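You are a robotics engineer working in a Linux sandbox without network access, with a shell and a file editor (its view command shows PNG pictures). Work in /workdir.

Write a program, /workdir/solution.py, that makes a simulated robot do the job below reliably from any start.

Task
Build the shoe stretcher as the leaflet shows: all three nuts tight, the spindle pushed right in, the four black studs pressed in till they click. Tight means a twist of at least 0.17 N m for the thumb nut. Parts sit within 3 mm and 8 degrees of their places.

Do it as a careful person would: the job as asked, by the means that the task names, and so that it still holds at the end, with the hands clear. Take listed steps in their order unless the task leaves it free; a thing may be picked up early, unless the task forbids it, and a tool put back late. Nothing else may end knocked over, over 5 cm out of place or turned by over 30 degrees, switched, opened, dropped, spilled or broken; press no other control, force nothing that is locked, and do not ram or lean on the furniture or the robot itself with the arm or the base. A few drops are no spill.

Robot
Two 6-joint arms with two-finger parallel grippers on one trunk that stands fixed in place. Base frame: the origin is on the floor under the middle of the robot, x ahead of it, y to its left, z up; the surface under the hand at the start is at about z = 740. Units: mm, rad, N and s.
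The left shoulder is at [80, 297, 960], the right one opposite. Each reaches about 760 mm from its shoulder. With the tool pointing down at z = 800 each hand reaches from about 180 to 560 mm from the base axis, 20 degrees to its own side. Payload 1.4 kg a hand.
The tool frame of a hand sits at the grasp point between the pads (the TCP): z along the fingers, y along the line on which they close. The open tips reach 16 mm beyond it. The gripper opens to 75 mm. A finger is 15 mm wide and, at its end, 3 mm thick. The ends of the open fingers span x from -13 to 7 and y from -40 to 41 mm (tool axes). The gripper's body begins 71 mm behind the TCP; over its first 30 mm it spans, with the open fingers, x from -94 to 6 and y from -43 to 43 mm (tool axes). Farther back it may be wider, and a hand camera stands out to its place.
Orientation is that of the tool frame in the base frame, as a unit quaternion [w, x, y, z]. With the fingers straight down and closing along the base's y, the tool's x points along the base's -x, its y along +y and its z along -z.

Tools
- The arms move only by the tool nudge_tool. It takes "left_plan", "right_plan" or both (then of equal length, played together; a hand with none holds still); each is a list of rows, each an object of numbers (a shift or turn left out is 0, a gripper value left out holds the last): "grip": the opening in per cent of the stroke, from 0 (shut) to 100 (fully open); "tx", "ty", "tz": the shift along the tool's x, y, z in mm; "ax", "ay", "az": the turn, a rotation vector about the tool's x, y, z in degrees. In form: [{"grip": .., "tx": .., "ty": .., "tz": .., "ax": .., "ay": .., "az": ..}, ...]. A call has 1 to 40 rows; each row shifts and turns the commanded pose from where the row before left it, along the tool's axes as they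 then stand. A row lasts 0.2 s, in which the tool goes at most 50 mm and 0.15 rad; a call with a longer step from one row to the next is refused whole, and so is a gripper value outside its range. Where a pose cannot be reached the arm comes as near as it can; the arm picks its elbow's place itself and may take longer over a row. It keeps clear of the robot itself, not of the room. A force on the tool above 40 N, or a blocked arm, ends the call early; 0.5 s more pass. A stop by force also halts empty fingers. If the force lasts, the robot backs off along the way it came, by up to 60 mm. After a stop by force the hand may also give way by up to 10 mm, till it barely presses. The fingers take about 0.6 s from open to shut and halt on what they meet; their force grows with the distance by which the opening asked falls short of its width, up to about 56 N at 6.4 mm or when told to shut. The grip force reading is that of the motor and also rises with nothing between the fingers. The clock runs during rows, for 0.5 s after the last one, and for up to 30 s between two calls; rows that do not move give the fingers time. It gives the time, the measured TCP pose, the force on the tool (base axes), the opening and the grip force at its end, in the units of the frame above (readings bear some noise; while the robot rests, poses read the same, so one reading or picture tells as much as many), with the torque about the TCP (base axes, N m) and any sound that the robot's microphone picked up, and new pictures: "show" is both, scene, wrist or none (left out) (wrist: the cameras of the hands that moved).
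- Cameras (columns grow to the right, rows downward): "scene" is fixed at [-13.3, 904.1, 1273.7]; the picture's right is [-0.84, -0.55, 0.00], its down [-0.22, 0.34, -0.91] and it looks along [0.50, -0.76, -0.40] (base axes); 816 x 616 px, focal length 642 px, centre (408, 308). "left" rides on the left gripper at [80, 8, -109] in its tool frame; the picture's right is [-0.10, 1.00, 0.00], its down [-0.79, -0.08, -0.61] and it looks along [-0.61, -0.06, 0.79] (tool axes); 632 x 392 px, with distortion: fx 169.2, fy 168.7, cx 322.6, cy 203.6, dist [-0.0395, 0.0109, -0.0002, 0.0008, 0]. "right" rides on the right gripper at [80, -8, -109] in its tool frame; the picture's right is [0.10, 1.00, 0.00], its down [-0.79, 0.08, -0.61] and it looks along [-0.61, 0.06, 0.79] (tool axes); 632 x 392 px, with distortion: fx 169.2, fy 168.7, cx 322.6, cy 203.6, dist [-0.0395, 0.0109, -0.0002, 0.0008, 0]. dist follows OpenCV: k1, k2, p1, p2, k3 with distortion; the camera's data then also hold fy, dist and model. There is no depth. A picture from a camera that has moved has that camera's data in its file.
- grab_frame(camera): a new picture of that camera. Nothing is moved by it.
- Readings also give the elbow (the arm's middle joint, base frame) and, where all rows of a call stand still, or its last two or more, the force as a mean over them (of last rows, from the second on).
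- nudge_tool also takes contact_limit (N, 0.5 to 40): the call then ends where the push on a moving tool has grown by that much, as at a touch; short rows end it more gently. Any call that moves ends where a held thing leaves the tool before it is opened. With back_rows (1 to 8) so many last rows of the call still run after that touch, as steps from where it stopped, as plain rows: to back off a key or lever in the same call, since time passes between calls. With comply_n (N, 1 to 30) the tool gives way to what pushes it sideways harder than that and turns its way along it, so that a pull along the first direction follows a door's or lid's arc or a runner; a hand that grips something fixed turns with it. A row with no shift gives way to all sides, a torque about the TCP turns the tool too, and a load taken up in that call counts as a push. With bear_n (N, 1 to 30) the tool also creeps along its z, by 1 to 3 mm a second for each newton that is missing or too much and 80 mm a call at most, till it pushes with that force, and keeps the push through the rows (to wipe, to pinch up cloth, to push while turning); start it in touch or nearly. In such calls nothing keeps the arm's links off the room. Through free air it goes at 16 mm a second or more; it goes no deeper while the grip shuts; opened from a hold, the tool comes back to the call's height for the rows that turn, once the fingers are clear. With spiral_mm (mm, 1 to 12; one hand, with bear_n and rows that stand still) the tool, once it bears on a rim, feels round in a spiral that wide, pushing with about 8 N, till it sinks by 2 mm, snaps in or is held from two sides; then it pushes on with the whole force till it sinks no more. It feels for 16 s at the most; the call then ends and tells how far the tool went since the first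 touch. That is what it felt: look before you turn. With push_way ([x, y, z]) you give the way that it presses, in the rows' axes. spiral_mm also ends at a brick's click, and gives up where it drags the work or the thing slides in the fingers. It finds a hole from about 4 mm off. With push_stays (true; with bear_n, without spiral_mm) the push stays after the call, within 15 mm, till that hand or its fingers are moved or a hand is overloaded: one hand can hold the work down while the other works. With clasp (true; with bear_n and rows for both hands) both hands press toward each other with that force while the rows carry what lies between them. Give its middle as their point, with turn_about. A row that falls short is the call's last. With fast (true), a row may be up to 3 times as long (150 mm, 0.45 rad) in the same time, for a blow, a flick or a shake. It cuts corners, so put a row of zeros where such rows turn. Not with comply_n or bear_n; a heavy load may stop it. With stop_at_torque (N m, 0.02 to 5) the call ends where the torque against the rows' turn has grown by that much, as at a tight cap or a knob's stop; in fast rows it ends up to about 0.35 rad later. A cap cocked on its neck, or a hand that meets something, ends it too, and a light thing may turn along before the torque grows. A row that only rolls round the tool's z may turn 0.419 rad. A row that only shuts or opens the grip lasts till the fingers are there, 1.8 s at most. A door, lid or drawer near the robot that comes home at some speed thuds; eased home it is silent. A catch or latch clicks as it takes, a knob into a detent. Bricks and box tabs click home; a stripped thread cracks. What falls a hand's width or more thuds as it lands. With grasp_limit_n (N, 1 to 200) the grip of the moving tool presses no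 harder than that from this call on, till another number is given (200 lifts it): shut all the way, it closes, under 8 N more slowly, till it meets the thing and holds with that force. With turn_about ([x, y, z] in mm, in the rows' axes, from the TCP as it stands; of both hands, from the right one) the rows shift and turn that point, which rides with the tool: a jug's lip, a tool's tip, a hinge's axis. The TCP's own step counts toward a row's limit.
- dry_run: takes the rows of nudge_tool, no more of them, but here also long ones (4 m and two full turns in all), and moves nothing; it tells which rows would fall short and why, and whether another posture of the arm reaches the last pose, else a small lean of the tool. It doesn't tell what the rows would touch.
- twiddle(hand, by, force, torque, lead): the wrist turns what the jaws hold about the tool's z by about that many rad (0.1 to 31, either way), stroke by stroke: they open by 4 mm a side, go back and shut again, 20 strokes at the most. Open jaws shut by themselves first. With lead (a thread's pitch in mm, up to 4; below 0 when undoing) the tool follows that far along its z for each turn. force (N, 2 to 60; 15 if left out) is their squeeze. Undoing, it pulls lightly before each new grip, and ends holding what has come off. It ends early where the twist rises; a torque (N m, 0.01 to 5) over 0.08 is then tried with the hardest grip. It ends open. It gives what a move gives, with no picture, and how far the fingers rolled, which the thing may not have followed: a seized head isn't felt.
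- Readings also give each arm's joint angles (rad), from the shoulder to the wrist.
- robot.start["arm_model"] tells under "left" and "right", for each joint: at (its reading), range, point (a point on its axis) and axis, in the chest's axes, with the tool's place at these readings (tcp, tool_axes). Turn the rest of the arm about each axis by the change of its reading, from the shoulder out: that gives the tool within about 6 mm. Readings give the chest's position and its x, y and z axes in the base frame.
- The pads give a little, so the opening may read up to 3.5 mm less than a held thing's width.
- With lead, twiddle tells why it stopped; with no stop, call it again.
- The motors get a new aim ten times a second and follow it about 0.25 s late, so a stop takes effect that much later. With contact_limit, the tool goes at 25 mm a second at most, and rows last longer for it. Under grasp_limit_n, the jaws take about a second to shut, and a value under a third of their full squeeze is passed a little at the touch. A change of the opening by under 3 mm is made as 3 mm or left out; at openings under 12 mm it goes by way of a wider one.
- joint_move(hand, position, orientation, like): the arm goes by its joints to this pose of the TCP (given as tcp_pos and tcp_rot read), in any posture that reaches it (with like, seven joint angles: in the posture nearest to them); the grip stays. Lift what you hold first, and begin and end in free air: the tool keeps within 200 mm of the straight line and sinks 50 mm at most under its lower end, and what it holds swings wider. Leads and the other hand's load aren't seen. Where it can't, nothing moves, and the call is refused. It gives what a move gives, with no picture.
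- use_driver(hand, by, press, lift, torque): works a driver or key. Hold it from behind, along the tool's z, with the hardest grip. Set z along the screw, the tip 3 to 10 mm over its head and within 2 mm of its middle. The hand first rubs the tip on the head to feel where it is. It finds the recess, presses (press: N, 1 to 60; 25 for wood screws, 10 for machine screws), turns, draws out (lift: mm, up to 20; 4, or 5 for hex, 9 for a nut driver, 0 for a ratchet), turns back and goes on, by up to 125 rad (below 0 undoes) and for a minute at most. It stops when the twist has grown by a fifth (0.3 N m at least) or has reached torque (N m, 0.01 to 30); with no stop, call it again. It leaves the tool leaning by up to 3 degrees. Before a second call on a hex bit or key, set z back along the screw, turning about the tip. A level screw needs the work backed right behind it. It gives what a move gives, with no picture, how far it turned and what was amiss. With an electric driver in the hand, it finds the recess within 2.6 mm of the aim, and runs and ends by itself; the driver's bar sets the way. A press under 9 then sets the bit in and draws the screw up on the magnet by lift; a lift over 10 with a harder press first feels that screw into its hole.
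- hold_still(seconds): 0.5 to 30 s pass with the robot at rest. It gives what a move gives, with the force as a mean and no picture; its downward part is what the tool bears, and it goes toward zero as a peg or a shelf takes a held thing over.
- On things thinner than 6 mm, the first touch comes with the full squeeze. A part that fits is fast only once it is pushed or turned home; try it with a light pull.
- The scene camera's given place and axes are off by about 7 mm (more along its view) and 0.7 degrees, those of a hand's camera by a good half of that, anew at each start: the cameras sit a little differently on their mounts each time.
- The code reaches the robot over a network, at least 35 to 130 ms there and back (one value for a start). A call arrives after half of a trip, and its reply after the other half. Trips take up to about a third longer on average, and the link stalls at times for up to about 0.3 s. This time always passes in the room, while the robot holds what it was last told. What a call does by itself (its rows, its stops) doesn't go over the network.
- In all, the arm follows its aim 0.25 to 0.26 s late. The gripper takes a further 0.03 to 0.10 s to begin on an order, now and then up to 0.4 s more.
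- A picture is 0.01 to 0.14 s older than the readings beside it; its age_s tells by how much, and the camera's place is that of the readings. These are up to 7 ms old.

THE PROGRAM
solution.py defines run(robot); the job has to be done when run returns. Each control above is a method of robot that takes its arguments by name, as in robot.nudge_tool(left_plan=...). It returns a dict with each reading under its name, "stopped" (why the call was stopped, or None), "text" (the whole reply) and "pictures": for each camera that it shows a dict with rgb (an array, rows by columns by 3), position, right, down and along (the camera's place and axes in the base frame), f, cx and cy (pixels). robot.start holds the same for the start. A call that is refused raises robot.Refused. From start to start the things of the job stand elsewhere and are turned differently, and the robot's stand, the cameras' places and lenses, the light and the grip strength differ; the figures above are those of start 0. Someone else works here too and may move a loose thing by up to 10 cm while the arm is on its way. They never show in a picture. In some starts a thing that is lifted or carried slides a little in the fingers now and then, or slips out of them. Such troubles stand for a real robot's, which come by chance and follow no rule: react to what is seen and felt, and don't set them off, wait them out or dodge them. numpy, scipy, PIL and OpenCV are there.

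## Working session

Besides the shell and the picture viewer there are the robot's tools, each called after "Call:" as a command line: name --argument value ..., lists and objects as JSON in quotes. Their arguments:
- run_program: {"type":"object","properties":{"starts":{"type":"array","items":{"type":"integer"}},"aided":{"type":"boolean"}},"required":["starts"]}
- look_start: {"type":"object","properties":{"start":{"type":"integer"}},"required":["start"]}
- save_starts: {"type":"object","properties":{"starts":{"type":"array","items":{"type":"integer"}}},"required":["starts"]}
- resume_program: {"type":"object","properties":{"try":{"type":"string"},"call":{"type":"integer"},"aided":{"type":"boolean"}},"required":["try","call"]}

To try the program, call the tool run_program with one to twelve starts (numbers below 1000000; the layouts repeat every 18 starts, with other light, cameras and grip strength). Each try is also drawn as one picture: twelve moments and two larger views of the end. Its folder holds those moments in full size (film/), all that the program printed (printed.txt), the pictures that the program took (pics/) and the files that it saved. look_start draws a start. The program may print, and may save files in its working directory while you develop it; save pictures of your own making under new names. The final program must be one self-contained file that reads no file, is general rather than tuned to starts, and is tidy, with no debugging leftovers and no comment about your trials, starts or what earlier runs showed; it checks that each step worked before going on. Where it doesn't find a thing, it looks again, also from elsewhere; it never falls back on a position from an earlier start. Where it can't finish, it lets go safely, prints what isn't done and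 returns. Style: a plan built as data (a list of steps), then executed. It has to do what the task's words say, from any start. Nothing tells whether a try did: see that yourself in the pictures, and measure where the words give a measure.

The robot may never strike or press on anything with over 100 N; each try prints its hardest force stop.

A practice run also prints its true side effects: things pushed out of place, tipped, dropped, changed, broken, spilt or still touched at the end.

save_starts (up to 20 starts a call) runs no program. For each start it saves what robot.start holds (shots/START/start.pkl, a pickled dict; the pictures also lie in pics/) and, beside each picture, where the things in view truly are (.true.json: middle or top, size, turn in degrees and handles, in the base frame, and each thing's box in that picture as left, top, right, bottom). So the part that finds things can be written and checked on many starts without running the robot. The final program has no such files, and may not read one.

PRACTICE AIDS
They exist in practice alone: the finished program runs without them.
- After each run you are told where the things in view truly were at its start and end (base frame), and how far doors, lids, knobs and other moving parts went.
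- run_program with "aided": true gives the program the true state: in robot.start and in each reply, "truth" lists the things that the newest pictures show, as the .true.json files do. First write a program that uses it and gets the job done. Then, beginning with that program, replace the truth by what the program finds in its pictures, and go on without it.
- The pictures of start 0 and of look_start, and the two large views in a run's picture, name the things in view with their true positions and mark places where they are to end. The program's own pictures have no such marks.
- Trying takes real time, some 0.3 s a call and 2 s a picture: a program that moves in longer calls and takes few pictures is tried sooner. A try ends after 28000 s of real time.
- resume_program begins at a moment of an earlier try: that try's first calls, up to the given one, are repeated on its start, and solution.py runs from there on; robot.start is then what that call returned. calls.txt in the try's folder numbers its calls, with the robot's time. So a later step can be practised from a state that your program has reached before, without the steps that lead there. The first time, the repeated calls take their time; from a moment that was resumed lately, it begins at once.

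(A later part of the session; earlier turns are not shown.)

Call:
run_program --starts '[144,152,156,145,146,147,148,149,150,151,153,154]' --aided true

```text
start 144: the program ran to its end; ended at 1277 s after 677 calls; force stops 0; side effects: none; picture: runs/034_start144/film.png
truly, at the start (base frame, mm): stretcher frame middle [473.0, 122.0, 766.0], turned -100.0 degrees; left toe block middle [648.0, -169.0, 758.0], turned -105.0 degrees; right toe block middle [549.0, -120.0, 758.0], turned -106.0 degrees; brass bearing middle [715.0, 503.0, 755.0], turned -21.0 degrees; wedge middle [409.0, 319.0, 760.0], turned 163.0 degrees; heel block middle [481.0, 387.0, 757.0], turned -124.0 degrees; link plate middle [592.0, 283.0, 760.0], turned -3.0 degrees; spindle middle [658.0, 359.0, 764.0], turned -93.0 degrees; pressure stud middle [334.0, -91.0, 758.0], turned -90.0 degrees; pressure stud middle [334.0, -127.0, 758.0], turned -90.0 degrees; pressure stud middle [334.0, -163.0, 758.0], turned -90.0 degrees; pressure stud middle [333.0, -199.0, 758.0], turned -90.0 degrees; thumb nut middle [424.0, -143.0, 747.0], turned 97.0 degrees; thumb nut middle [421.0, -74.0, 747.0], turned 131.0 degrees; thumb nut middle [477.0, -318.0, 747.0], turned -124.0 degrees; black plug middle [362.0, -498.0, 746.0], turned -90.0 degrees
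truly, at the end (base frame, mm): stretcher frame middle [358.0, 124.0, 766.0], turned -94.0 degrees; left toe block middle [373.0, 42.0, 762.0], turned -94.0 degrees; right toe block middle [330.0, 45.0, 762.0], turned -95.0 degrees; brass bearing middle [355.0, 96.0, 759.0], turned -94.0 degrees; wedge middle [352.0, 52.0, 764.0], turned -95.0 degrees; heel block middle [364.0, 215.0, 761.0], turned -94.0 degrees; link plate middle [355.0, 97.0, 777.0], turned -94.0 degrees; spindle middle [361.0, 170.0, 758.0], turned -94.0 degrees; pressure stud middle [327.0, 53.0, 783.0], turned 131.0 degrees; pressure stud middle [377.0, 50.0, 783.0], turned 130.0 degrees; pressure stud middle [333.0, 13.0, 779.0], turned 131.0 degrees; pressure stud middle [365.0, 11.0, 779.0], turned 145.0 degrees; thumb nut middle [379.0, 95.0, 786.0], turned -7.0 degrees; thumb nut middle [332.0, 99.0, 786.0], turned 50.0 degrees; thumb nut middle [378.0, 213.0, 785.0], turned -134.0 degrees; plug block middle [332.0, -147.0, 747.0], turned -90.0 degrees
ALL DONE
t 1276.8 calls 677 cpu 186
rss 774 wall 2257

start 152: the program ran to its end; ended at 1245 s after 663 calls; force stops 0; side effects: none; picture: runs/034_start152/film.png
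truly, at the start (base frame, mm): stretcher frame middle [545.0, 51.0, 766.0], turned 105.0 degrees; left toe block middle [721.0, -158.0, 758.0], turned -66.0 degrees; right toe block middle [587.0, -254.0, 758.0], turned -74.0 degrees; brass bearing middle [437.0, 97.0, 755.0], turned 12.0 degrees; wedge middle [484.0, 262.0, 760.0], turned 172.0 degrees; heel block middle [422.0, -10.0, 757.0], turned 87.0 degrees; link plate middle [613.0, 263.0, 760.0], turned -25.0 degrees; spindle middle [703.0, 309.0, 764.0], turned -115.0 degrees; pressure stud middle [408.0, -144.0, 758.0], turned -77.0 degrees; pressure stud middle [416.0, -179.0, 758.0], turned -77.0 degrees; pressure stud middle [424.0, -214.0, 758.0], turned -77.0 degrees; pressure stud middle [432.0, -249.0, 758.0], turned -77.0 degrees; thumb nut middle [603.0, -128.0, 747.0], turned 72.0 degrees; thumb nut middle [450.0, -310.0, 747.0], turned -164.0 degrees; thumb nut middle [557.0, -434.0, 747.0], turned 139.0 degrees; black plug middle [412.0, -598.0, 746.0], turned -90.0 degrees
truly, at the end (base frame, mm): stretcher frame middle [405.0, 76.0, 766.0], turned -89.0 degrees; left toe block middle [428.0, -4.0, 762.0], turned -89.0 degrees; right toe block middle [386.0, -5.0, 762.0], turned -88.0 degrees; wedge middle [406.0, 4.0, 764.0], turned -88.0 degrees; heel block middle [402.0, 168.0, 761.0], turned -88.0 degrees; link plate middle [406.0, 50.0, 777.0], turned -89.0 degrees; spindle middle [403.0, 122.0, 758.0], turned -89.0 degrees; pressure stud middle [382.0, 3.0, 783.0], turned 121.0 degrees; pressure stud middle [431.0, 4.0, 783.0], turned 122.0 degrees; pressure stud middle [392.0, -37.0, 779.0], turned 122.0 degrees; pressure stud middle [423.0, -36.0, 779.0], turned 122.0 degrees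; thumb nut middle [382.0, 49.0, 786.0], turned -28.0 degrees; thumb nut middle [430.0, 50.0, 786.0], turned 33.0 degrees; thumb nut middle [416.0, 166.0, 785.0], turned 97.0 degrees; plug block middle [417.0, -198.0, 747.0], turned -78.0 degrees; black plug middle [412.0, -598.0, 746.0], turned -90.0 degrees
ALL DONE
t 1244.9 calls 663 cpu 175
rss 772 wall 2157

start 156: the program ran to its end; ended at 2161 s after 1153 calls; force stops 0; side effects: plug board tipped; plug board on the floor; st stud on the floor; st stud on the floor; st stud on the floor; st stud on the floor; picture: runs/034_start156/film.png
truly, at the start (base frame, mm): stretcher frame middle [540.0, -91.0, 766.0], turned 117.0 degrees; left toe block middle [731.0, -337.0, 758.0], turned -106.0 degrees; right toe block middle [532.0, -331.0, 758.0], turned -82.0 degrees; brass bearing middle [343.0, 121.0, 755.0], turned -103.0 degrees; wedge middle [336.0, -33.0, 760.0], turned 41.0 degrees; heel block middle [402.0, 191.0, 757.0], turned -24.0 degrees; link plate middle [577.0, 171.0, 760.0], turned -21.0 degrees; spindle middle [663.0, 223.0, 764.0], turned -111.0 degrees; pressure stud middle [344.0, -305.0, 758.0], turned -90.0 degrees; pressure stud middle [344.0, -341.0, 758.0], turned -90.0 degrees; pressure stud middle [344.0, -377.0, 758.0], turned -90.0 degrees; pressure stud middle [344.0, -413.0, 758.0], turned -90.0 degrees; thumb nut middle [466.0, -248.0, 747.0], turned 13.0 degrees; thumb nut middle [449.0, -377.0, 747.0], turned 102.0 degrees; thumb nut middle [476.0, -453.0, 747.0], turned 56.0 degrees; plug block middle [344.0, -359.0, 747.0], turned -90.0 degrees
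truly, at the end (base frame, mm): stretcher frame middle [465.0, -225.0, 766.0], turned 106.0 degrees; left toe block middle [421.0, -154.0, 762.0], turned 107.0 degrees; right toe block middle [462.0, -142.0, 762.0], turned 106.0 degrees; brass bearing middle [462.0, -218.0, 759.0], turned 107.0 degrees; wedge middle [443.0, -157.0, 764.0], turned 107.0 degrees; heel block middle [491.0, -314.0, 761.0], turned 107.0 degrees; link plate middle [457.0, -199.0, 777.0], turned 107.0 degrees; spindle middle [478.0, -269.0, 758.0], turned 107.0 degrees; pressure stud middle [311.0, -980.0, 8.0], turned -30.0 degrees; pressure stud middle [149.0, -482.0, 10.0], turned -109.0 degrees; thumb nut middle [480.0, -192.0, 786.0], turned -29.0 degrees; thumb nut middle [434.0, -206.0, 786.0], turned -106.0 degrees; thumb nut middle [477.0, -315.0, 785.0], turned 121.0 degrees
#504 push the spindle in : the spindle did not go into the heel block
#533 push the spindle in : the spindle did not go into the heel block
#602 push the spindle in : the spindle is not right in
#622 push the spindle in : the left hand did not get to its goal
#643 push the spindle in : the frame has been moved
#757 press the rear stud into the right toe block : not found: rack
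#813 press the rear stud into the right toe block : not found: rack
#869 press the rear stud into the right toe block : not found: rack
#925 press the rear stud into the right toe block : not found: rack
#981 press the rear stud into the right toe block : not found: rack
#1037 press the rear stud into the right toe block : not found: rack
#1093 press the rear stud into the right toe block : not found: rack
#1149 press the rear stud into the right toe block : not found: rack
NOT DONE from press the rear stud into the right toe block
t 2160.9 calls 1153 cpu 351
rss 825 wall 3419

start 145: the program ran to its end; ended at 1275 s after 734 calls; force stops 0; side effects: none; picture: runs/034_start145/film.png
truly, at the start (base frame, mm): stretcher frame middle [328.0, 138.0, 766.0], turned -178.0 degrees; left toe block middle [563.0, -359.0, 758.0], turned -82.0 degrees; right toe block middle [448.0, -304.0, 758.0], turned -87.0 degrees; brass bearing middle [370.0, 43.0, 755.0], turned -62.0 degrees; wedge middle [283.0, 206.0, 760.0], turned 104.0 degrees; heel block middle [458.0, -39.0, 757.0], turned -155.0 degrees; link plate middle [528.0, 137.0, 760.0], turned 8.0 degrees; spindle middle [577.0, 224.0, 764.0], turned -82.0 degrees; pressure stud middle [237.0, -305.0, 758.0], turned -85.0 degrees; pressure stud middle [241.0, -340.0, 758.0], turned -85.0 degrees; pressure stud middle [244.0, -376.0, 758.0], turned -85.0 degrees; pressure stud middle [247.0, -412.0, 758.0], turned -85.0 degrees; thumb nut middle [348.0, -224.0, 747.0], turned -131.0 degrees; thumb nut middle [278.0, -235.0, 747.0], turned -63.0 degrees; thumb nut middle [380.0, -408.0, 747.0], turned -80.0 degrees; spindle board middle [535.0, 209.0, 753.0], turned -82.0 degrees
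truly, at the end (base frame, mm): stretcher frame middle [285.0, -12.0, 766.0], turned -87.0 degrees; left toe block middle [312.0, -91.0, 762.0], turned -87.0 degrees; right toe block middle [268.0, -94.0, 762.0], turned -87.0 degrees; brass bearing middle [287.0, -39.0, 759.0], turned -87.0 degrees; wedge middle [290.0, -85.0, 764.0], turned -88.0 degrees; heel block middle [280.0, 79.0, 761.0], turned -87.0 degrees; link plate middle [287.0, -39.0, 777.0], turned 93.0 degrees; spindle middle [283.0, 33.0, 758.0], turned -87.0 degrees; pressure stud middle [264.0, -86.0, 783.0], turned 79.0 degrees; pressure stud middle [315.0, -83.0, 783.0], turned 4.0 degrees; pressure stud middle [276.0, -125.0, 779.0], turned -27.0 degrees; pressure stud middle [308.0, -124.0, 779.0], turned -11.0 degrees; thumb nut middle [311.0, -38.0, 786.0], turned 133.0 degrees; thumb nut middle [263.0, -41.0, 786.0], turned -112.0 degrees; thumb nut middle [294.0, 78.0, 785.0], turned -132.0 degrees; plug block middle [241.0, -357.0, 747.0], turned -84.0 degrees
#569 push the spindle in : the spindle did not go into the heel block
#598 push the spindle in : the spindle did not go into the heel block
ALL DONE
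t 1274.7 calls 734 cpu 173
rss 747 wall 2275

start 146: the program ran to its end; ended at 1144 s after 653 calls; force stops 0; side effects: none; picture: runs/034_start146/film.png
truly, at the start (base frame, mm): stretcher frame middle [317.0, -83.0, 766.0], turned -145.0 degrees; left toe block middle [466.0, -279.0, 758.0], turned -94.0 degrees; right toe block middle [398.0, -293.0, 758.0], turned -94.0 degrees; brass bearing middle [231.0, 43.0, 755.0], turned -143.0 degrees; wedge middle [252.0, 250.0, 760.0], turned 16.0 degrees; heel block middle [307.0, 354.0, 757.0], turned -64.0 degrees; link plate middle [412.0, 89.0, 760.0], turned 7.0 degrees; spindle middle [463.0, 175.0, 764.0], turned -83.0 degrees; pressure stud middle [199.0, -232.0, 758.0], turned -66.0 degrees; pressure stud middle [214.0, -265.0, 758.0], turned -66.0 degrees; pressure stud middle [228.0, -298.0, 758.0], turned -66.0 degrees; pressure stud middle [243.0, -330.0, 758.0], turned -66.0 degrees; thumb nut middle [329.0, -205.0, 747.0], turned -92.0 degrees; thumb nut middle [337.0, -253.0, 747.0], turned -27.0 degrees; thumb nut middle [332.0, -363.0, 747.0], turned -6.0 degrees; plug block middle [221.0, -281.0, 747.0], turned -66.0 degrees
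truly, at the end (base frame, mm): stretcher frame middle [294.0, 0.0, 766.0], turned -91.0 degrees; left toe block middle [315.0, -81.0, 762.0], turned -91.0 degrees; right toe block middle [273.0, -80.0, 762.0], turned -91.0 degrees; brass bearing middle [294.0, -27.0, 759.0], turned 89.0 degrees; wedge middle [294.0, -72.0, 764.0], turned -91.0 degrees; heel block middle [295.0, 92.0, 761.0], turned -90.0 degrees; link plate middle [295.0, -27.0, 777.0], turned 89.0 degrees; spindle middle [295.0, 46.0, 758.0], turned -90.0 degrees; pressure stud middle [269.0, -72.0, 783.0], turned 11.0 degrees; pressure stud middle [319.0, -73.0, 783.0], turned 75.0 degrees; pressure stud middle [278.0, -112.0, 779.0], turned 75.0 degrees; pressure stud middle [309.0, -113.0, 779.0], turned 28.0 degrees; thumb nut middle [270.0, -27.0, 786.0], turned -167.0 degrees; thumb nut middle [318.0, -27.0, 786.0], turned -96.0 degrees; thumb nut middle [309.0, 90.0, 785.0], turned -25.0 degrees; plug block middle [220.0, -283.0, 747.0], turned -66.0 degrees
ALL DONE
t 1143.7 calls 653 cpu 160
rss 805 wall 2060

start 147: the program ran to its end; ended at 1021 s after 568 calls; force stops 0; side effects: none; picture: runs/034_start147/film.png
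truly, at the start (base frame, mm): stretcher frame middle [490.0, -87.0, 766.0], turned 83.0 degrees; left toe block middle [539.0, -315.0, 758.0], turned -98.0 degrees; right toe block middle [444.0, -319.0, 758.0], turned -85.0 degrees; brass bearing middle [610.0, 103.0, 755.0], turned -146.0 degrees; wedge middle [355.0, 139.0, 760.0], turned 167.0 degrees; heel block middle [254.0, -126.0, 757.0], turned -125.0 degrees; link plate middle [511.0, 202.0, 760.0], turned 8.0 degrees; spindle middle [560.0, 289.0, 764.0], turned -82.0 degrees; pressure stud middle [244.0, -221.0, 758.0], turned -83.0 degrees; pressure stud middle [248.0, -256.0, 758.0], turned -83.0 degrees; pressure stud middle [252.0, -292.0, 758.0], turned -83.0 degrees; pressure stud middle [257.0, -328.0, 758.0], turned -83.0 degrees; thumb nut middle [416.0, -94.0, 747.0], turned -160.0 degrees; thumb nut middle [356.0, -281.0, 747.0], turned 121.0 degrees; thumb nut middle [360.0, -331.0, 747.0], turned -148.0 degrees; plug block middle [250.0, -274.0, 747.0], turned -83.0 degrees
truly, at the end (base frame, mm): stretcher frame middle [361.0, -36.0, 766.0], turned -95.0 degrees; left toe block middle [377.0, -118.0, 762.0], turned -94.0 degrees; right toe block middle [333.0, -114.0, 762.0], turned -94.0 degrees; brass bearing middle [359.0, -63.0, 759.0], turned -95.0 degrees; wedge middle [356.0, -108.0, 764.0], turned -95.0 degrees; heel block middle [368.0, 56.0, 761.0], turned -94.0 degrees; link plate middle [358.0, -62.0, 777.0], turned 85.0 degrees; spindle middle [365.0, 10.0, 758.0], turned -94.0 degrees; pressure stud middle [330.0, -106.0, 783.0], turned -19.0 degrees; pressure stud middle [381.0, -110.0, 783.0], turned 40.0 degrees; pressure stud middle [336.0, -147.0, 779.0],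 turned 70.0 degrees; pressure stud middle [369.0, -149.0, 779.0], turned -79.0 degrees; thumb nut middle [382.0, 53.0, 785.0], turned 69.0 degrees; thumb nut middle [335.0, -61.0, 786.0], turned 35.0 degrees; thumb nut middle [383.0, -64.0, 786.0], turned -52.0 degrees; plug block middle [249.0, -274.0, 747.0], turned -83.0 degrees
ALL DONE
t 1020.6 calls 568 cpu 147
rss 769 wall 1870

start 148: the program ran to its end; ended at 1266 s after 691 calls; force stops 0; side effects: none; picture: runs/034_start148/film.png
truly, at the start (base frame, mm): stretcher frame middle [455.0, -56.0, 766.0], turned -8.0 degrees; left toe block middle [612.0, -354.0, 758.0], turned -127.0 degrees; right toe block middle [500.0, -205.0, 758.0], turned -104.0 degrees; brass bearing middle [316.0, 305.0, 755.0], turned -38.0 degrees; wedge middle [427.0, 73.0, 760.0], turned 17.0 degrees; heel block middle [419.0, 398.0, 757.0], turned 160.0 degrees; link plate middle [560.0, 147.0, 760.0], turned 9.0 degrees; spindle middle [608.0, 235.0, 764.0], turned -81.0 degrees; pressure stud middle [298.0, -223.0, 758.0], turned -95.0 degrees; pressure stud middle [295.0, -259.0, 758.0], turned -95.0 degrees; pressure stud middle [292.0, -295.0, 758.0], turned -95.0 degrees; pressure stud middle [288.0, -330.0, 758.0], turned -95.0 degrees; thumb nut middle [422.0, -211.0, 747.0], turned -46.0 degrees; thumb nut middle [366.0, -246.0, 747.0], turned 168.0 degrees; thumb nut middle [356.0, -339.0, 747.0], turned 147.0 degrees; black plug middle [312.0, -648.0, 746.0], turned -90.0 degrees
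truly, at the end (base frame, mm): stretcher frame middle [316.0, -5.0, 766.0], turned -88.0 degrees; left toe block middle [340.0, -84.0, 762.0], turned -88.0 degrees; right toe block middle [297.0, -86.0, 762.0], turned -88.0 degrees; brass bearing middle [317.0, -32.0, 759.0], turned -88.0 degrees; wedge middle [319.0, -76.0, 764.0], turned -88.0 degrees; heel block middle [313.0, 87.0, 761.0], turned -88.0 degrees; link plate middle [316.0, -31.0, 777.0], turned 92.0 degrees; spindle middle [315.0, 41.0, 758.0], turned -88.0 degrees; pressure stud middle [294.0, -78.0, 783.0], turned -163.0 degrees; pressure stud middle [343.0, -76.0, 783.0], turned -133.0 degrees; pressure stud middle [304.0, -117.0, 779.0], turned -118.0 degrees; pressure stud middle [336.0, -116.0, 779.0], turned -103.0 degrees; thumb nut middle [293.0, -32.0, 786.0], turned 30.0 degrees; thumb nut middle [341.0, -31.0, 786.0], turned 70.0 degrees; thumb nut middle [327.0, 86.0, 785.0], turned 79.0 degrees; plug block middle [291.0, -277.0, 747.0], turned -96.0 degrees
#525 push the spindle in : the spindle did not go into the heel block
#554 push the spindle in : the spindle did not go into the heel block
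ALL DONE
t 1265.9 calls 691 cpu 201
rss 802 wall 2330

start 149: the program ran to its end; ended at 1233 s after 625 calls; force stops 0; side effects: none; picture: runs/034_start149/film.png
truly, at the start (base frame, mm): stretcher frame middle [557.0, -126.0, 766.0], turned 47.0 degrees; left toe block middle [616.0, -358.0, 758.0], turned -94.0 degrees; right toe block middle [498.0, -361.0, 758.0], turned -107.0 degrees; brass bearing middle [653.0, 147.0, 755.0], turned -141.0 degrees; wedge middle [683.0, 309.0, 760.0], turned 178.0 degrees; heel block middle [317.0, 33.0, 757.0], turned -33.0 degrees; link plate middle [526.0, 125.0, 760.0], turned 0.0 degrees; spindle middle [586.0, 204.0, 764.0], turned -90.0 degrees; pressure stud middle [340.0, -242.0, 758.0], turned -91.0 degrees; pressure stud middle [339.0, -278.0, 758.0], turned -91.0 degrees; pressure stud middle [339.0, -314.0, 758.0], turned -91.0 degrees; pressure stud middle [338.0, -350.0, 758.0], turned -91.0 degrees; thumb nut middle [315.0, -129.0, 747.0], turned -78.0 degrees; thumb nut middle [521.0, -261.0, 747.0], turned -80.0 degrees; thumb nut middle [397.0, -379.0, 747.0], turned -102.0 degrees; plug block middle [339.0, -296.0, 747.0], turned -91.0 degrees
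truly, at the end (base frame, mm): stretcher frame middle [412.0, -1.0, 766.0], turned -92.0 degrees; left toe block middle [431.0, -81.0, 762.0], turned -92.0 degrees; right toe block middle [389.0, -81.0, 762.0], turned -92.0 degrees; brass bearing middle [411.0, -28.0, 759.0], turned -91.0 degrees; wedge middle [410.0, -72.0, 764.0], turned -92.0 degrees; heel block middle [415.0, 91.0, 761.0], turned -91.0 degrees; link plate middle [412.0, -28.0, 777.0], turned 89.0 degrees; spindle middle [414.0, 45.0, 758.0], turned -92.0 degrees; pressure stud middle [385.0, -73.0, 783.0], turned 134.0 degrees; pressure stud middle [435.0, -73.0, 783.0], turned 149.0 degrees; pressure stud middle [393.0, -113.0, 779.0], turned 179.0 degrees; pressure stud middle [424.0, -113.0, 779.0], turned 118.0 degrees; thumb nut middle [388.0, -27.0, 786.0], turned -75.0 degrees; thumb nut middle [435.0, -29.0, 786.0], turned 146.0 degrees; thumb nut middle [428.0, 89.0, 785.0], turned 59.0 degrees; plug block middle [337.0, -296.0, 747.0], turned -90.0 degrees
ALL DONE
t 1233.2 calls 625 cpu 164
rss 793 wall 2150

start 150: the program ran to its end; ended at 1121 s after 607 calls; force stops 0; side effects: none; picture: runs/034_start150/film.png
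truly, at the start (base frame, mm): stretcher frame middle [461.0, 3.0, 766.0], turned 123.0 degrees; left toe block middle [561.0, -212.0, 758.0], turned -68.0 degrees; right toe block middle [426.0, -194.0, 758.0], turned -77.0 degrees; brass bearing middle [318.0, 16.0, 755.0], turned 46.0 degrees; wedge middle [283.0, 298.0, 760.0], turned 121.0 degrees; heel block middle [364.0, 222.0, 757.0], turned 110.0 degrees; link plate middle [502.0, 293.0, 760.0], turned 8.0 degrees; spindle middle [552.0, 379.0, 764.0], turned -82.0 degrees; pressure stud middle [242.0, -156.0, 758.0], turned -94.0 degrees; pressure stud middle [240.0, -192.0, 758.0], turned -94.0 degrees; pressure stud middle [238.0, -228.0, 758.0], turned -94.0 degrees; pressure stud middle [235.0, -264.0, 758.0], turned -94.0 degrees; thumb nut middle [254.0, -78.0, 747.0], turned -112.0 degrees; thumb nut middle [352.0, -148.0, 747.0], turned -157.0 degrees; thumb nut middle [469.0, -382.0, 747.0], turned 157.0 degrees; plug block middle [239.0, -210.0, 747.0], turned -94.0 degrees
truly, at the end (base frame, mm): stretcher frame middle [393.0, 59.0, 766.0], turned -82.0 degrees; left toe block middle [425.0, -17.0, 762.0], turned -82.0 degrees; right toe block middle [383.0, -24.0, 762.0], turned -82.0 degrees; brass bearing middle [396.0, 32.0, 759.0], turned -82.0 degrees; wedge middle [403.0, -12.0, 764.0], turned -82.0 degrees; heel block middle [380.0, 150.0, 761.0], turned -83.0 degrees; link plate middle [396.0, 33.0, 777.0], turned 98.0 degrees; spindle middle [387.0, 105.0, 758.0], turned -82.0 degrees; pressure stud middle [378.0, -16.0, 783.0], turned 158.0 degrees; pressure stud middle [427.0, -9.0, 783.0], turned 113.0 degrees; pressure stud middle [393.0, -55.0, 779.0], turned 158.0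 degrees; pressure stud middle [424.0, -50.0, 779.0], turned 113.0 degrees; thumb nut middle [373.0, 29.0, 786.0], turned 131.0 degrees; thumb nut middle [420.0, 36.0, 786.0], turned 154.0 degrees; thumb nut middle [394.0, 150.0, 785.0], turned -151.0 degrees; plug block middle [237.0, -211.0, 747.0], turned -94.0 degrees
ALL DONE
t 1121.1 calls 607 cpu 177
rss 774 wall 2013

start 151: the program ran to its end; ended at 1079 s after 575 calls; force stops 0; side effects: none; picture: runs/034_start151/film.png
truly, at the start (base frame, mm): stretcher frame middle [461.0, -177.0, 766.0], turned -177.0 degrees; left toe block middle [657.0, -302.0, 758.0], turned -91.0 degrees; right toe block middle [565.0, -386.0, 758.0], turned -87.0 degrees; brass bearing middle [763.0, 200.0, 755.0], turned -20.0 degrees; wedge middle [385.0, 340.0, 760.0], turned 176.0 degrees; heel block middle [561.0, -92.0, 757.0], turned 165.0 degrees; link plate middle [496.0, 68.0, 760.0], turned 9.0 degrees; spindle middle [544.0, 156.0, 764.0], turned -81.0 degrees; pressure stud middle [376.0, -353.0, 758.0], turned -90.0 degrees; pressure stud middle [375.0, -389.0, 758.0], turned -90.0 degrees; pressure stud middle [375.0, -425.0, 758.0], turned -90.0 degrees; pressure stud middle [375.0, -461.0, 758.0], turned -90.0 degrees; thumb nut middle [538.0, -283.0, 747.0], turned -149.0 degrees; thumb nut middle [371.0, -242.0, 747.0], turned -93.0 degrees; thumb nut middle [479.0, -417.0, 747.0], turned -117.0 degrees; plug block middle [375.0, -407.0, 747.0], turned -90.0 degrees
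truly, at the end (base frame, mm): stretcher frame middle [371.0, -36.0, 766.0], turned -81.0 degrees; left toe block middle [405.0, -112.0, 762.0], turned -81.0 degrees; right toe block middle [362.0, -119.0, 762.0], turned -81.0 degrees; brass bearing middle [375.0, -63.0, 759.0], turned 99.0 degrees; wedge middle [382.0, -107.0, 764.0], turned -82.0 degrees; heel block middle [357.0, 55.0, 761.0], turned -82.0 degrees; link plate middle [375.0, -62.0, 777.0], turned 99.0 degrees; spindle middle [364.0, 10.0, 758.0], turned -81.0 degrees; pressure stud middle [357.0, -111.0, 783.0], turned -141.0 degrees; pressure stud middle [407.0, -103.0, 783.0], turned 160.0 degrees; pressure stud middle [372.0, -149.0, 779.0], turned -21.0 degrees; pressure stud middle [404.0, -144.0, 779.0], turned -66.0 degrees; thumb nut middle [399.0, -59.0, 786.0], turned 69.0 degrees; thumb nut middle [351.0, -66.0, 786.0], turned -146.0 degrees; thumb nut middle [370.0, 55.0, 785.0], turned 172.0 degrees; plug block middle [372.0, -406.0, 747.0], turned -90.0 degrees
ALL DONE
t 1079.4 calls 575 cpu 158
rss 821 wall 1910

start 153: the program ran to its end; ended at 1248 s after 660 calls; force stops 0; side effects: none; picture: runs/034_start153/film.png
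truly, at the start (base frame, mm): stretcher frame middle [550.0, -10.0, 766.0], turned 8.0 degrees; left toe block middle [624.0, -219.0, 758.0], turned -113.0 degrees; right toe block middle [527.0, -296.0, 758.0], turned -80.0 degrees; brass bearing middle [399.0, 140.0, 755.0], turned -179.0 degrees; wedge middle [349.0, 88.0, 760.0], turned 130.0 degrees; heel block middle [385.0, 262.0, 757.0], turned -131.0 degrees; link plate middle [603.0, 250.0, 760.0], turned 18.0 degrees; spindle middle [637.0, 344.0, 764.0], turned -72.0 degrees; pressure stud middle [358.0, -175.0, 758.0], turned -76.0 degrees; pressure stud middle [367.0, -210.0, 758.0], turned -76.0 degrees; pressure stud middle [376.0, -245.0, 758.0], turned -76.0 degrees; pressure stud middle [385.0, -279.0, 758.0], turned -76.0 degrees; thumb nut middle [487.0, -95.0, 747.0], turned 56.0 degrees; thumb nut middle [530.0, -172.0, 747.0], turned -86.0 degrees; thumb nut middle [436.0, -337.0, 747.0], turned -82.0 degrees; black plug middle [362.0, -598.0, 746.0], turned -90.0 degrees
truly, at the end (base frame, mm): stretcher frame middle [361.0, 24.0, 766.0], turned -87.0 degrees; left toe block middle [386.0, -55.0, 762.0], turned -87.0 degrees; right toe block middle [342.0, -57.0, 762.0], turned -87.0 degrees; brass bearing middle [361.0, -3.0, 759.0], turned 93.0 degrees; wedge middle [363.0, -48.0, 764.0], turned -90.0 degrees; heel block middle [356.0, 116.0, 761.0], turned -87.0 degrees; link plate middle [361.0, -3.0, 777.0], turned -88.0 degrees; spindle middle [359.0, 70.0, 758.0], turned -87.0 degrees; pressure stud middle [338.0, -49.0, 783.0], turned -102.0 degrees; pressure stud middle [389.0, -47.0, 783.0], turned 138.0 degrees; pressure stud middle [349.0, -89.0, 779.0], turned 153.0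 degrees; pressure stud middle [382.0, -87.0, 779.0], turned 167.0 degrees; thumb nut middle [338.0, -4.0, 786.0], turned -177.0 degrees; thumb nut middle [386.0, -2.0, 786.0], turned -166.0 degrees; thumb nut middle [370.0, 115.0, 785.0], turned 89.0 degrees; plug block middle [368.0, -228.0, 747.0], turned -75.0 degrees
ALL DONE
t 1247.6 calls 660 cpu 179
rss 818 wall 2289

start 154: the program ran to its end; ended at 1094 s after 585 calls; force stops 0; side effects: none; picture: runs/034_start154/film.png
truly, at the start (base frame, mm): stretcher frame middle [500.0, 65.0, 766.0], turned 56.0 degrees; left toe block middle [578.0, -276.0, 758.0], turned -90.0 degrees; right toe block middle [510.0, -284.0, 758.0], turned -90.0 degrees; brass bearing middle [337.0, 227.0, 755.0], turned 73.0 degrees; wedge middle [331.0, 77.0, 760.0], turned 8.0 degrees; heel block middle [384.0, 377.0, 757.0], turned 3.0 degrees; link plate middle [506.0, 250.0, 760.0], turned -4.0 degrees; spindle middle [572.0, 325.0, 764.0], turned -94.0 degrees; pressure stud middle [305.0, -184.0, 758.0], turned -89.0 degrees; pressure stud middle [306.0, -220.0, 758.0], turned -89.0 degrees; pressure stud middle [306.0, -256.0, 758.0], turned -89.0 degrees; pressure stud middle [307.0, -292.0, 758.0], turned -89.0 degrees; thumb nut middle [386.0, -129.0, 747.0], turned -72.0 degrees; thumb nut middle [397.0, -325.0, 747.0], turned 113.0 degrees; thumb nut middle [511.0, -421.0, 747.0], turned -6.0 degrees; plug block middle [306.0, -238.0, 747.0], turned -89.0 degrees
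truly, at the end (base frame, mm): stretcher frame middle [391.0, 56.0, 766.0], turned -88.0 degrees; left toe block middle [415.0, -24.0, 762.0], turned -88.0 degrees; right toe block middle [372.0, -25.0, 762.0], turned -88.0 degrees; brass bearing middle [392.0, 29.0, 759.0], turned -89.0 degrees; wedge middle [393.0, -16.0, 764.0], turned -89.0 degrees; heel block middle [387.0, 148.0, 761.0], turned -88.0 degrees; link plate middle [391.0, 29.0, 777.0], turned 92.0 degrees; spindle middle [389.0, 102.0, 758.0], turned -88.0 degrees; pressure stud middle [368.0, -17.0, 783.0], turned 122.0 degrees; pressure stud middle [418.0, -16.0, 783.0], turned 122.0 degrees; pressure stud middle [378.0, -57.0, 779.0], turned 122.0 degrees; pressure stud middle [411.0, -56.0, 779.0], turned 122.0 degrees; thumb nut middle [367.0, 28.0, 786.0], turned -126.0 degrees; thumb nut middle [415.0, 30.0, 786.0], turned 9.0 degrees; thumb nut middle [401.0, 146.0, 785.0], turned -140.0 degrees; plug block middle [303.0, -239.0, 747.0], turned -89.0 degrees
ALL DONE
t 1093.9 calls 585 cpu 161
rss 789 wall 2020
```

```bash
cd /workdir
export OMP_NUM_THREADS=1; grep -h " tip " runs/034_*/trace.txt | awk 'NR%3==0' | cut -c1-50 | tr '\n' ';'; echo; sed -n '/push the spindle in 0/,/press the rear stud into the right toe block 0/p' runs/034_start156/trace.txt | cut -c1-150 | head -120
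```

```text
#214  tip [-15.4   3.   44.7] left;#265   tip [ 1.2  0.8 -0.4] F[-2.  2.  5.] Mz-0.04;#158  tip [-13.4   1.1  45.8] right;#207   tip [ 0.5  0.9 -0.1] F[-0.  1.  4.] Mz0.03 ;#179  tip [-12.8   2.4  48.8] right;#229   tip [ 0.6  1.9 -0.1] F[-1.  1.  4.] Mz0.00 ;#167  tip [-14.4  -1.4  45.9] right;#232   tip [-0.2  1.6 -0.9] F[ 2. -2.  2.] Mz0.04 ;#164  tip [-14.8  -0.6  47.2] right;#231   tip [0.4 0.8 0.5] F[ 3. -3.  5.] Mz0.02 w0.;#215  tip [-16.   4.  46.] left;#264   tip [ 0.6  0.9 -0.4] F[2. 0. 4.] Mz0.01 w0.;#168  tip [-14.   -2.8  42.7] left;#225   tip [ 1.2 -0.3  0.4] F[ 2. -1.  4.] Mz0.01 ;#193  tip [-12.1   1.7  46.6] right;#247   tip [ 0.5  0.8 -0. ] F[ 2. -2.  3.] Mz0.00 ;#222  tip [-12.8  -0.6  42.5] left;#290   tip [ 0.6  0.1 -0.2] F[ 0. -0.  4.] Mz0.02 ;#218  tip [-11.1  -1.7  44.3] left;#267   tip [0.8 1.1 0.1] F[-0. -0.  4.] Mz-0.04 w0;#157  tip [-12.4  -1.   42.4] left;#208   tip [ 1.6 -0.   3.2] F[ 2. -2.  6.] Mz-0.02;#167  tip [-13.4  -1.1  46.4] left;#214   tip [-0.7  0.9  2.8] F[-1.  2.  4.] Mz-0.02;
=== #457 t856 cpu109 push the spindle in 0
#457 plan frame [423. -15. 740.] y-91 right [423.  12. 757.] z[ 0.   0.2 -1. ] yaw89 skew0 w18 o42
#461  look r frame:T0.65
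#463  look r frame:T0.62
#465  grasped frame F[-0.  0.  2.] Mz-0.05 w17.5 lag[ 1.1 -2.1 -2.3] off [-0.8 -0.4 -0.1]
#469  look r frame:T0.65
#469 plan spindle [667. 222. 765.] y-111 left [667. 238. 775.] z[ 0.5 -0.2 -0.9] yaw69 skew0 w8 o32
#474  look l board:T0.77 spindle:T0.58
#476  look l spindle:T0.66
#478  grasped spindle F[ 1. -0. -0.] Mz-0.03 w6.8 lag[-1.5 -2.2 -2.1] off [-1.1 -0.4 -0.4]
#479     F[ 0.  0. -2.] Mz-0.02 w6.8 lag[ 5.2 -1.8 11.5] off [-214.4  208.    14.2] yaw69
#480  look l spindle:T0.65 (dz-0 tilt1/7)
#484  look r frame:T0.71
#485     F[0. 1. 0.] Mz-0.02 w6.8 lag[ 0.8 -0.8 -0.7] off [-196.6   -0.9    0.7] yaw84
#486  look l frame:N0.71 spindle:N0.44 (dz0 tilt-0/21)
#487     F[-0.  2.  0.] Mz-0.02 w6.8 lag[ -0.  -10.7   1.7] off [-182.8   -1.2   -2.2] yaw85
#488  look r frame:T0.72
#489     F[-1.  2. -0.] Mz0.01 w6.8 lag[ 1.  -9.9  4.3] off [-182.    -1.7   -4.7] yaw85
#490  look r frame:T0.72
#491     F[-0.  3.  0.] Mz-0.02 w6.8 lag[  0.6 -10.1   4.4] off [-182.2    1.2   -4.8] yaw85
#492  look r frame:T0.72
#493     F[ 0.  3. -0.] Mz-0.04 w6.8 lag[ 1.2 -9.9  4.8] off [-181.9   -4.3   -5.3] yaw85
#494  look r frame:T0.74
#495     F[ 1.  2. -1.] Mz-0.03 w6.8 lag[  1.4 -10.1   4.7] off [-182.1    2.9   -5.1] yaw85
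#496  look r frame:T0.74
#497     F[-0.  4.  0.] Mz0.00 w6.8 lag[ 1.4 -9.8  4.2] off [-181.9   -7.1   -4.7] yaw85
#498  look r frame:T0.75
#499     F[-1.  2. -0.] Mz-0.04 w6.8 lag[ 1.6 -9.9  4.5] off [-181.9   -1.    -4.9] yaw85
#500  look r frame:T0.75
#501     F[ 0.  3. -0.] Mz-0.06 w6.8 lag[ 1.3 -9.2  4.9] off [-181.2   -3.1   -5.3] yaw85
#502  look r frame:T0.74
#503     F[ 1.  0. -1.] Mz-0.01 w6.8 lag[ 3.3 -2.1  4.9] off [-198.8   -4.6   -5.3] yaw85
#504  look r frame:T0.75
#504 SETBACK the spindle did not go into the heel block
=== #504 t938 cpu126 push the spindle in 1
#505     F[-0.  0. -2.] Mz0.04 w6.8 lag[ 3.6 -2.2  7.7] off [-199.1   -5.3   26.8] yaw85
#513  look r frame:T0.73
#514     F[ 0.  1. -0.] Mz0.03 w6.8 lag[ 0.6 -1.1  0.1] off [-197.1   -0.7   -0.2] yaw85
#515  look l frame:N0.73 spindle:T0.51 (dz1 tilt-1/21)
#516     F[0. 3. 0.] Mz-0.05 w6.8 lag[-0.8 -8.6  0.7] off [-180.9   -0.1   -1.1] yaw85
#517  look r frame:T0.75
#518     F[ 1.  3. -0.] Mz0.00 w6.8 lag[ 0.7 -9.   3.7] off [-181.2   -1.4   -4.1] yaw85
#519  look r frame:T0.75
#520     F[-2.  3.  0.] Mz-0.01 w6.8 lag[ 0.6 -8.9  4.5] off [-181.     1.2   -5. ] yaw85
#521  look r frame:T0.74
#522     F[-0.  3. -0.] Mz-0.02 w6.8 lag[ 1.4 -8.8  4.4] off [-180.9   -4.5   -4.9] yaw85
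#523  look r frame:T0.75
#524     F[ 0.  2. -1.] Mz-0.01 w6.8 lag[ 0.6 -9.2  4.5] off [-181.4    3.7   -5. ] yaw85
#525  look r frame:T0.75
#526     F[ 0.  2. -1.] Mz-0.05 w6.8 lag[ 1.3 -9.1  3.8] off [-181.1   -7.    -4.3] yaw85
#527  look r frame:T0.75
#528     F[ 1.  1. -0.] Mz-0.01 w6.8 lag[ 1.3 -8.9  4.5] off [-180.9   -0.7   -4.9] yaw85
#529  look r frame:T0.75
#530     F[ 1.  2. -1.] Mz-0.07 w6.8 lag[ 0.9 -8.8  5.1] off [-180.9   -2.7   -5.6] yaw85
#531  look r frame:T0.75
#532     F[ 3. -1. -2.] Mz0.01 w6.8 lag[ 1.8 -2.7  4.9] off [-199.6   -3.2   -5.3] yaw85
#533  look r frame:T0.76
#533 SETBACK the spindle did not go into the heel block
=== #533 t983 cpu133 push the spindle in 2
#534     F[ 0.  1. -2.] Mz0.00 w6.8 lag[ 2.8 -2.1  7.4] off [-198.9   -4.4   27.2] yaw85
#536  set_down spindle [420. 250. 749.] y-120
#540  look l spindle:N0.38 (dz1 tilt-3/8)
#541     F[-2. -0.  3.] Mz0.01 w6.8 lag[-1.1  0.7 -3.7] off [-220.6  -29.8  -10.6] yaw60
#544  look l spindle:T0.51
#544 plan spindle [423. 249. 749.] y-119 left [430. 262. 757.] z[ 0.  0. -1.] yaw61 skew0 w8 o32
#546  look l spindle:T0.62
#546  observe ['spindle'] False spind0.62
#548  look l spindle:T0.53
#550  grasped spindle F[-1.  1. -0.] Mz-0.01 w7.2 lag[-0.9 -0.  -1.1] off [-0.1  0.2  0.4]
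#551     F[ 2.  0. -2.] Mz0.01 w7.2 lag[2.3 0.5 4.1] off [-219.   -31.6    6. ] yaw60
#552  look l spindle:N0.36 (dz-0 tilt-2/8)
#556  look r frame:T0.75
#557     F[-1.  1.  0.] Mz-0.01 w7.2 lag[ 0.7 -1.   0.2] off [-197.    -0.7   -0.3] yaw84
#558  look l frame:N0.75 spindle:N0.46 (dz-0 tilt-1/8)
#559     F[-1.  1.  1.] Mz-0.02 w7.2 lag[-0.3 -2.3  0.2] off [-174.3    0.    -0.4] yaw85
#560  look r frame:T0.75
#561     F[-3.  2.  0.] Mz-0.01 w7.2 lag[ 0.2 -2.2  0.4] off [-91.1  -0.4  -0.4] yaw85
#562  look r frame:T0.74
#564 plan spindle [437. 118. 758.] y-95 left [447. 223. 764.] z[-0.  -0.2 -1. ] yaw85 skew0 w24 o48
#569  look l frame:T0.67 spindle:T0.66
#571  look l spindle:T0.62
#573  grasped spindle F[0. 1. 1.] Mz-0.02 w24.3 lag[-1.   0.2 -1.7] off [-0.1 -0.4 -0.2]
#574  look l frame:N0.67 spindle:T0.59 (dz0 tilt1/9)
#576  look r frame:T0.73
#577     F[-2.  4.  1.] Mz-0.12 w24.3 lag[ 0.2 -5.8  1.4] off [-52.2   0.1  -0.6] yaw85
#578  look r frame:T0.75
#579     F[1. 3. 0.] Mz-0.04 w24.3 lag[ 0.  -9.6  0.9] off [-13.8   0.6  -2.9] yaw85
#580  look r frame:T0.76
#581     F[-5.  4.  2.] Mz-0.05 w24.3 lag[  0.7 -15.1   1. ] off [-19.2  -0.1  -4.5] yaw86
#582  look r frame:T0.76
#583     F[-2.  6.  2.] Mz-0.05 w24.3 lag[  0.8 -15.1   1.2] off [-19.1   2.1  -5.1] yaw86
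#584  look r frame:T0.75
#585     F[-0.  4.  1.] Mz-0.03 w24.3 lag[  0.  -15.9   1.1] off [-20.   -1.5  -5.9] yaw86
#586  look r frame:T0.76
#587     F[-5.  6.  3.] Mz-0.12 w24.3 lag[  1.2 -16.9   1.5] off [-20.9   3.6  -6.8] yaw85
#588  look r frame:T0.77
#589     F[-1.  5.  2.] Mz0.09 w24.3 lag[ -3.5 -19.1   1.4] off [-23.6  -1.5  -6.6] yaw85
#590  look r frame:T0.75
#591 nudge_tool left hand out of reach, approached as far as the arm can: row 1 (row 1: joint 6 at its end (1 is at the shoulder); short by 6.0 mm and
#592     F[-0.  1. -0.] Mz0.03 w24.3 lag[-1.1 -2.4 -0.2] off [-53.9  -0.7  -7.1] yaw85
#593  look r frame:T0.77
#594 nudge_tool left hand out of reach, approached as far as the arm can: row 4 (row 4: joint 6 at its end (1 is at the shoulder); short by 9.0 mm and
#595     F[ 1. -1. -1.] Mz-0.03 w24.3 lag[-0.2 -1.1 -0.6] off [-52.2  -0.6  -7.3] yaw85
#596  look r frame:T0.77
#597 nudge_tool left hand out of reach, approached as far as the arm can: row 3 (row 3: joint 6 at its end (1 is at the shoulder); short by 9.0 mm and
#598     F[ 3. -1.  0.] Mz-0.03 w24.3 lag[-0.4 -1.2 -0.3] off [-53.1  -0.9  -7.7] yaw85
#599  look r frame:T0.77
#602  look l frame:T0.53 spindle:T0.75
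#602 SETBACK the spindle is not right in
=== #602 t1078 cpu156 push the spindle in 3
#606 plan spindle [ 422. -105.  758.] y-95 right [432.  -3. 763.] z[ 0.   0.2 -1. ] yaw85 skew0 w24 o48
#609  look r frame:T0.65 spindle:T0.77
#611  look r spindle:T0.76
#613  grasped spindle F[-1. -1.  0.] Mz0.02 w24.3 lag[-1.7  0.7 -2.7] off [ 0.1 -0.6 -1.2]
#614  look r frame:T0.72 spindle:T0.71 (dz1 tilt0/9)
#616 nudge_tool left hand out of reach, approached as far as the arm can: row 18 (row 18: the arm would meet the other arm; short by 12.0 mm and 0.017
#617 joint_move stops so far: 1
#618 nudge_tool left hand out of reach, approached as far as the arm can: row 8 (row 8: the arm would meet the other arm; short by 26.0 mm and 0.07 ra
#619 REFUSED joint_move it found no way there; nothing moved
#620 REFUSED joint_move it found no way there; nothing moved
```

```bash
cd /workdir; sed -n 1,88p src/hook.py | cut -c1-260 | grep -n -E "feed|def look|look|def rel|def show" ; cat dev/pic.py | head -20 | cut -c1-200
```

```text
45:def _looked(h,r,*wanted):
46:    tr(N(h),' look',h.name[0],' '.join(f'{t.kind}:{str(o)[0]}{t.score:.2f}'+miss(h,t) for t,o in zip(wanted,r)))
48:wrap(Hand,'look',after=_looked)
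# usage: pic.py run n1 n2 ... [-c x0,y0,x1,y1] [-s scale] [-w cols]
import sys,cv2,numpy as np; sys.path.insert(0,'/workdir/dev'); import lg
a=sys.argv[1:]; opt={'-c':'190,60,450,260','-s':'2.4','-w':'2'}
for k in list(opt):
    if k in a: i=a.index(k); opt[k]=a[i+1]; del a[i:i+2]
x0,y0,x1,y1=map(int,opt['-c'].split(',')); sc=float(opt['-s']); ims=[]; L=None
for n in a:
    if '_' in n: L={e[0]:e for e in lg.load(n) if e[3].get('pictures')}; continue
    e=L[min(L,key=lambda m:abs(m-int(n)))]
    im=cv2.imdecode(list(e[3]['pictures'].values())[0]['rgb'],-1)[y0:y1,x0:x1,::-1]
    im=cv2.resize(im,None,fx=sc,fy=sc,interpolation=cv2.INTER_CUBIC); cv2.putText(im,str(e[0]),(3,18),0,.6,(0,0,255),2); ims.append(im)
w=min(int(opt['-w']),len(ims)); ims+=[ims[0]*0]*(-len(ims)%w)
cv2.imwrite('/workdir/w/a.jpg',np.vstack([np.hstack(ims[i:i+w]) for i in range(0,len(ims),w)]),[1,90])
```

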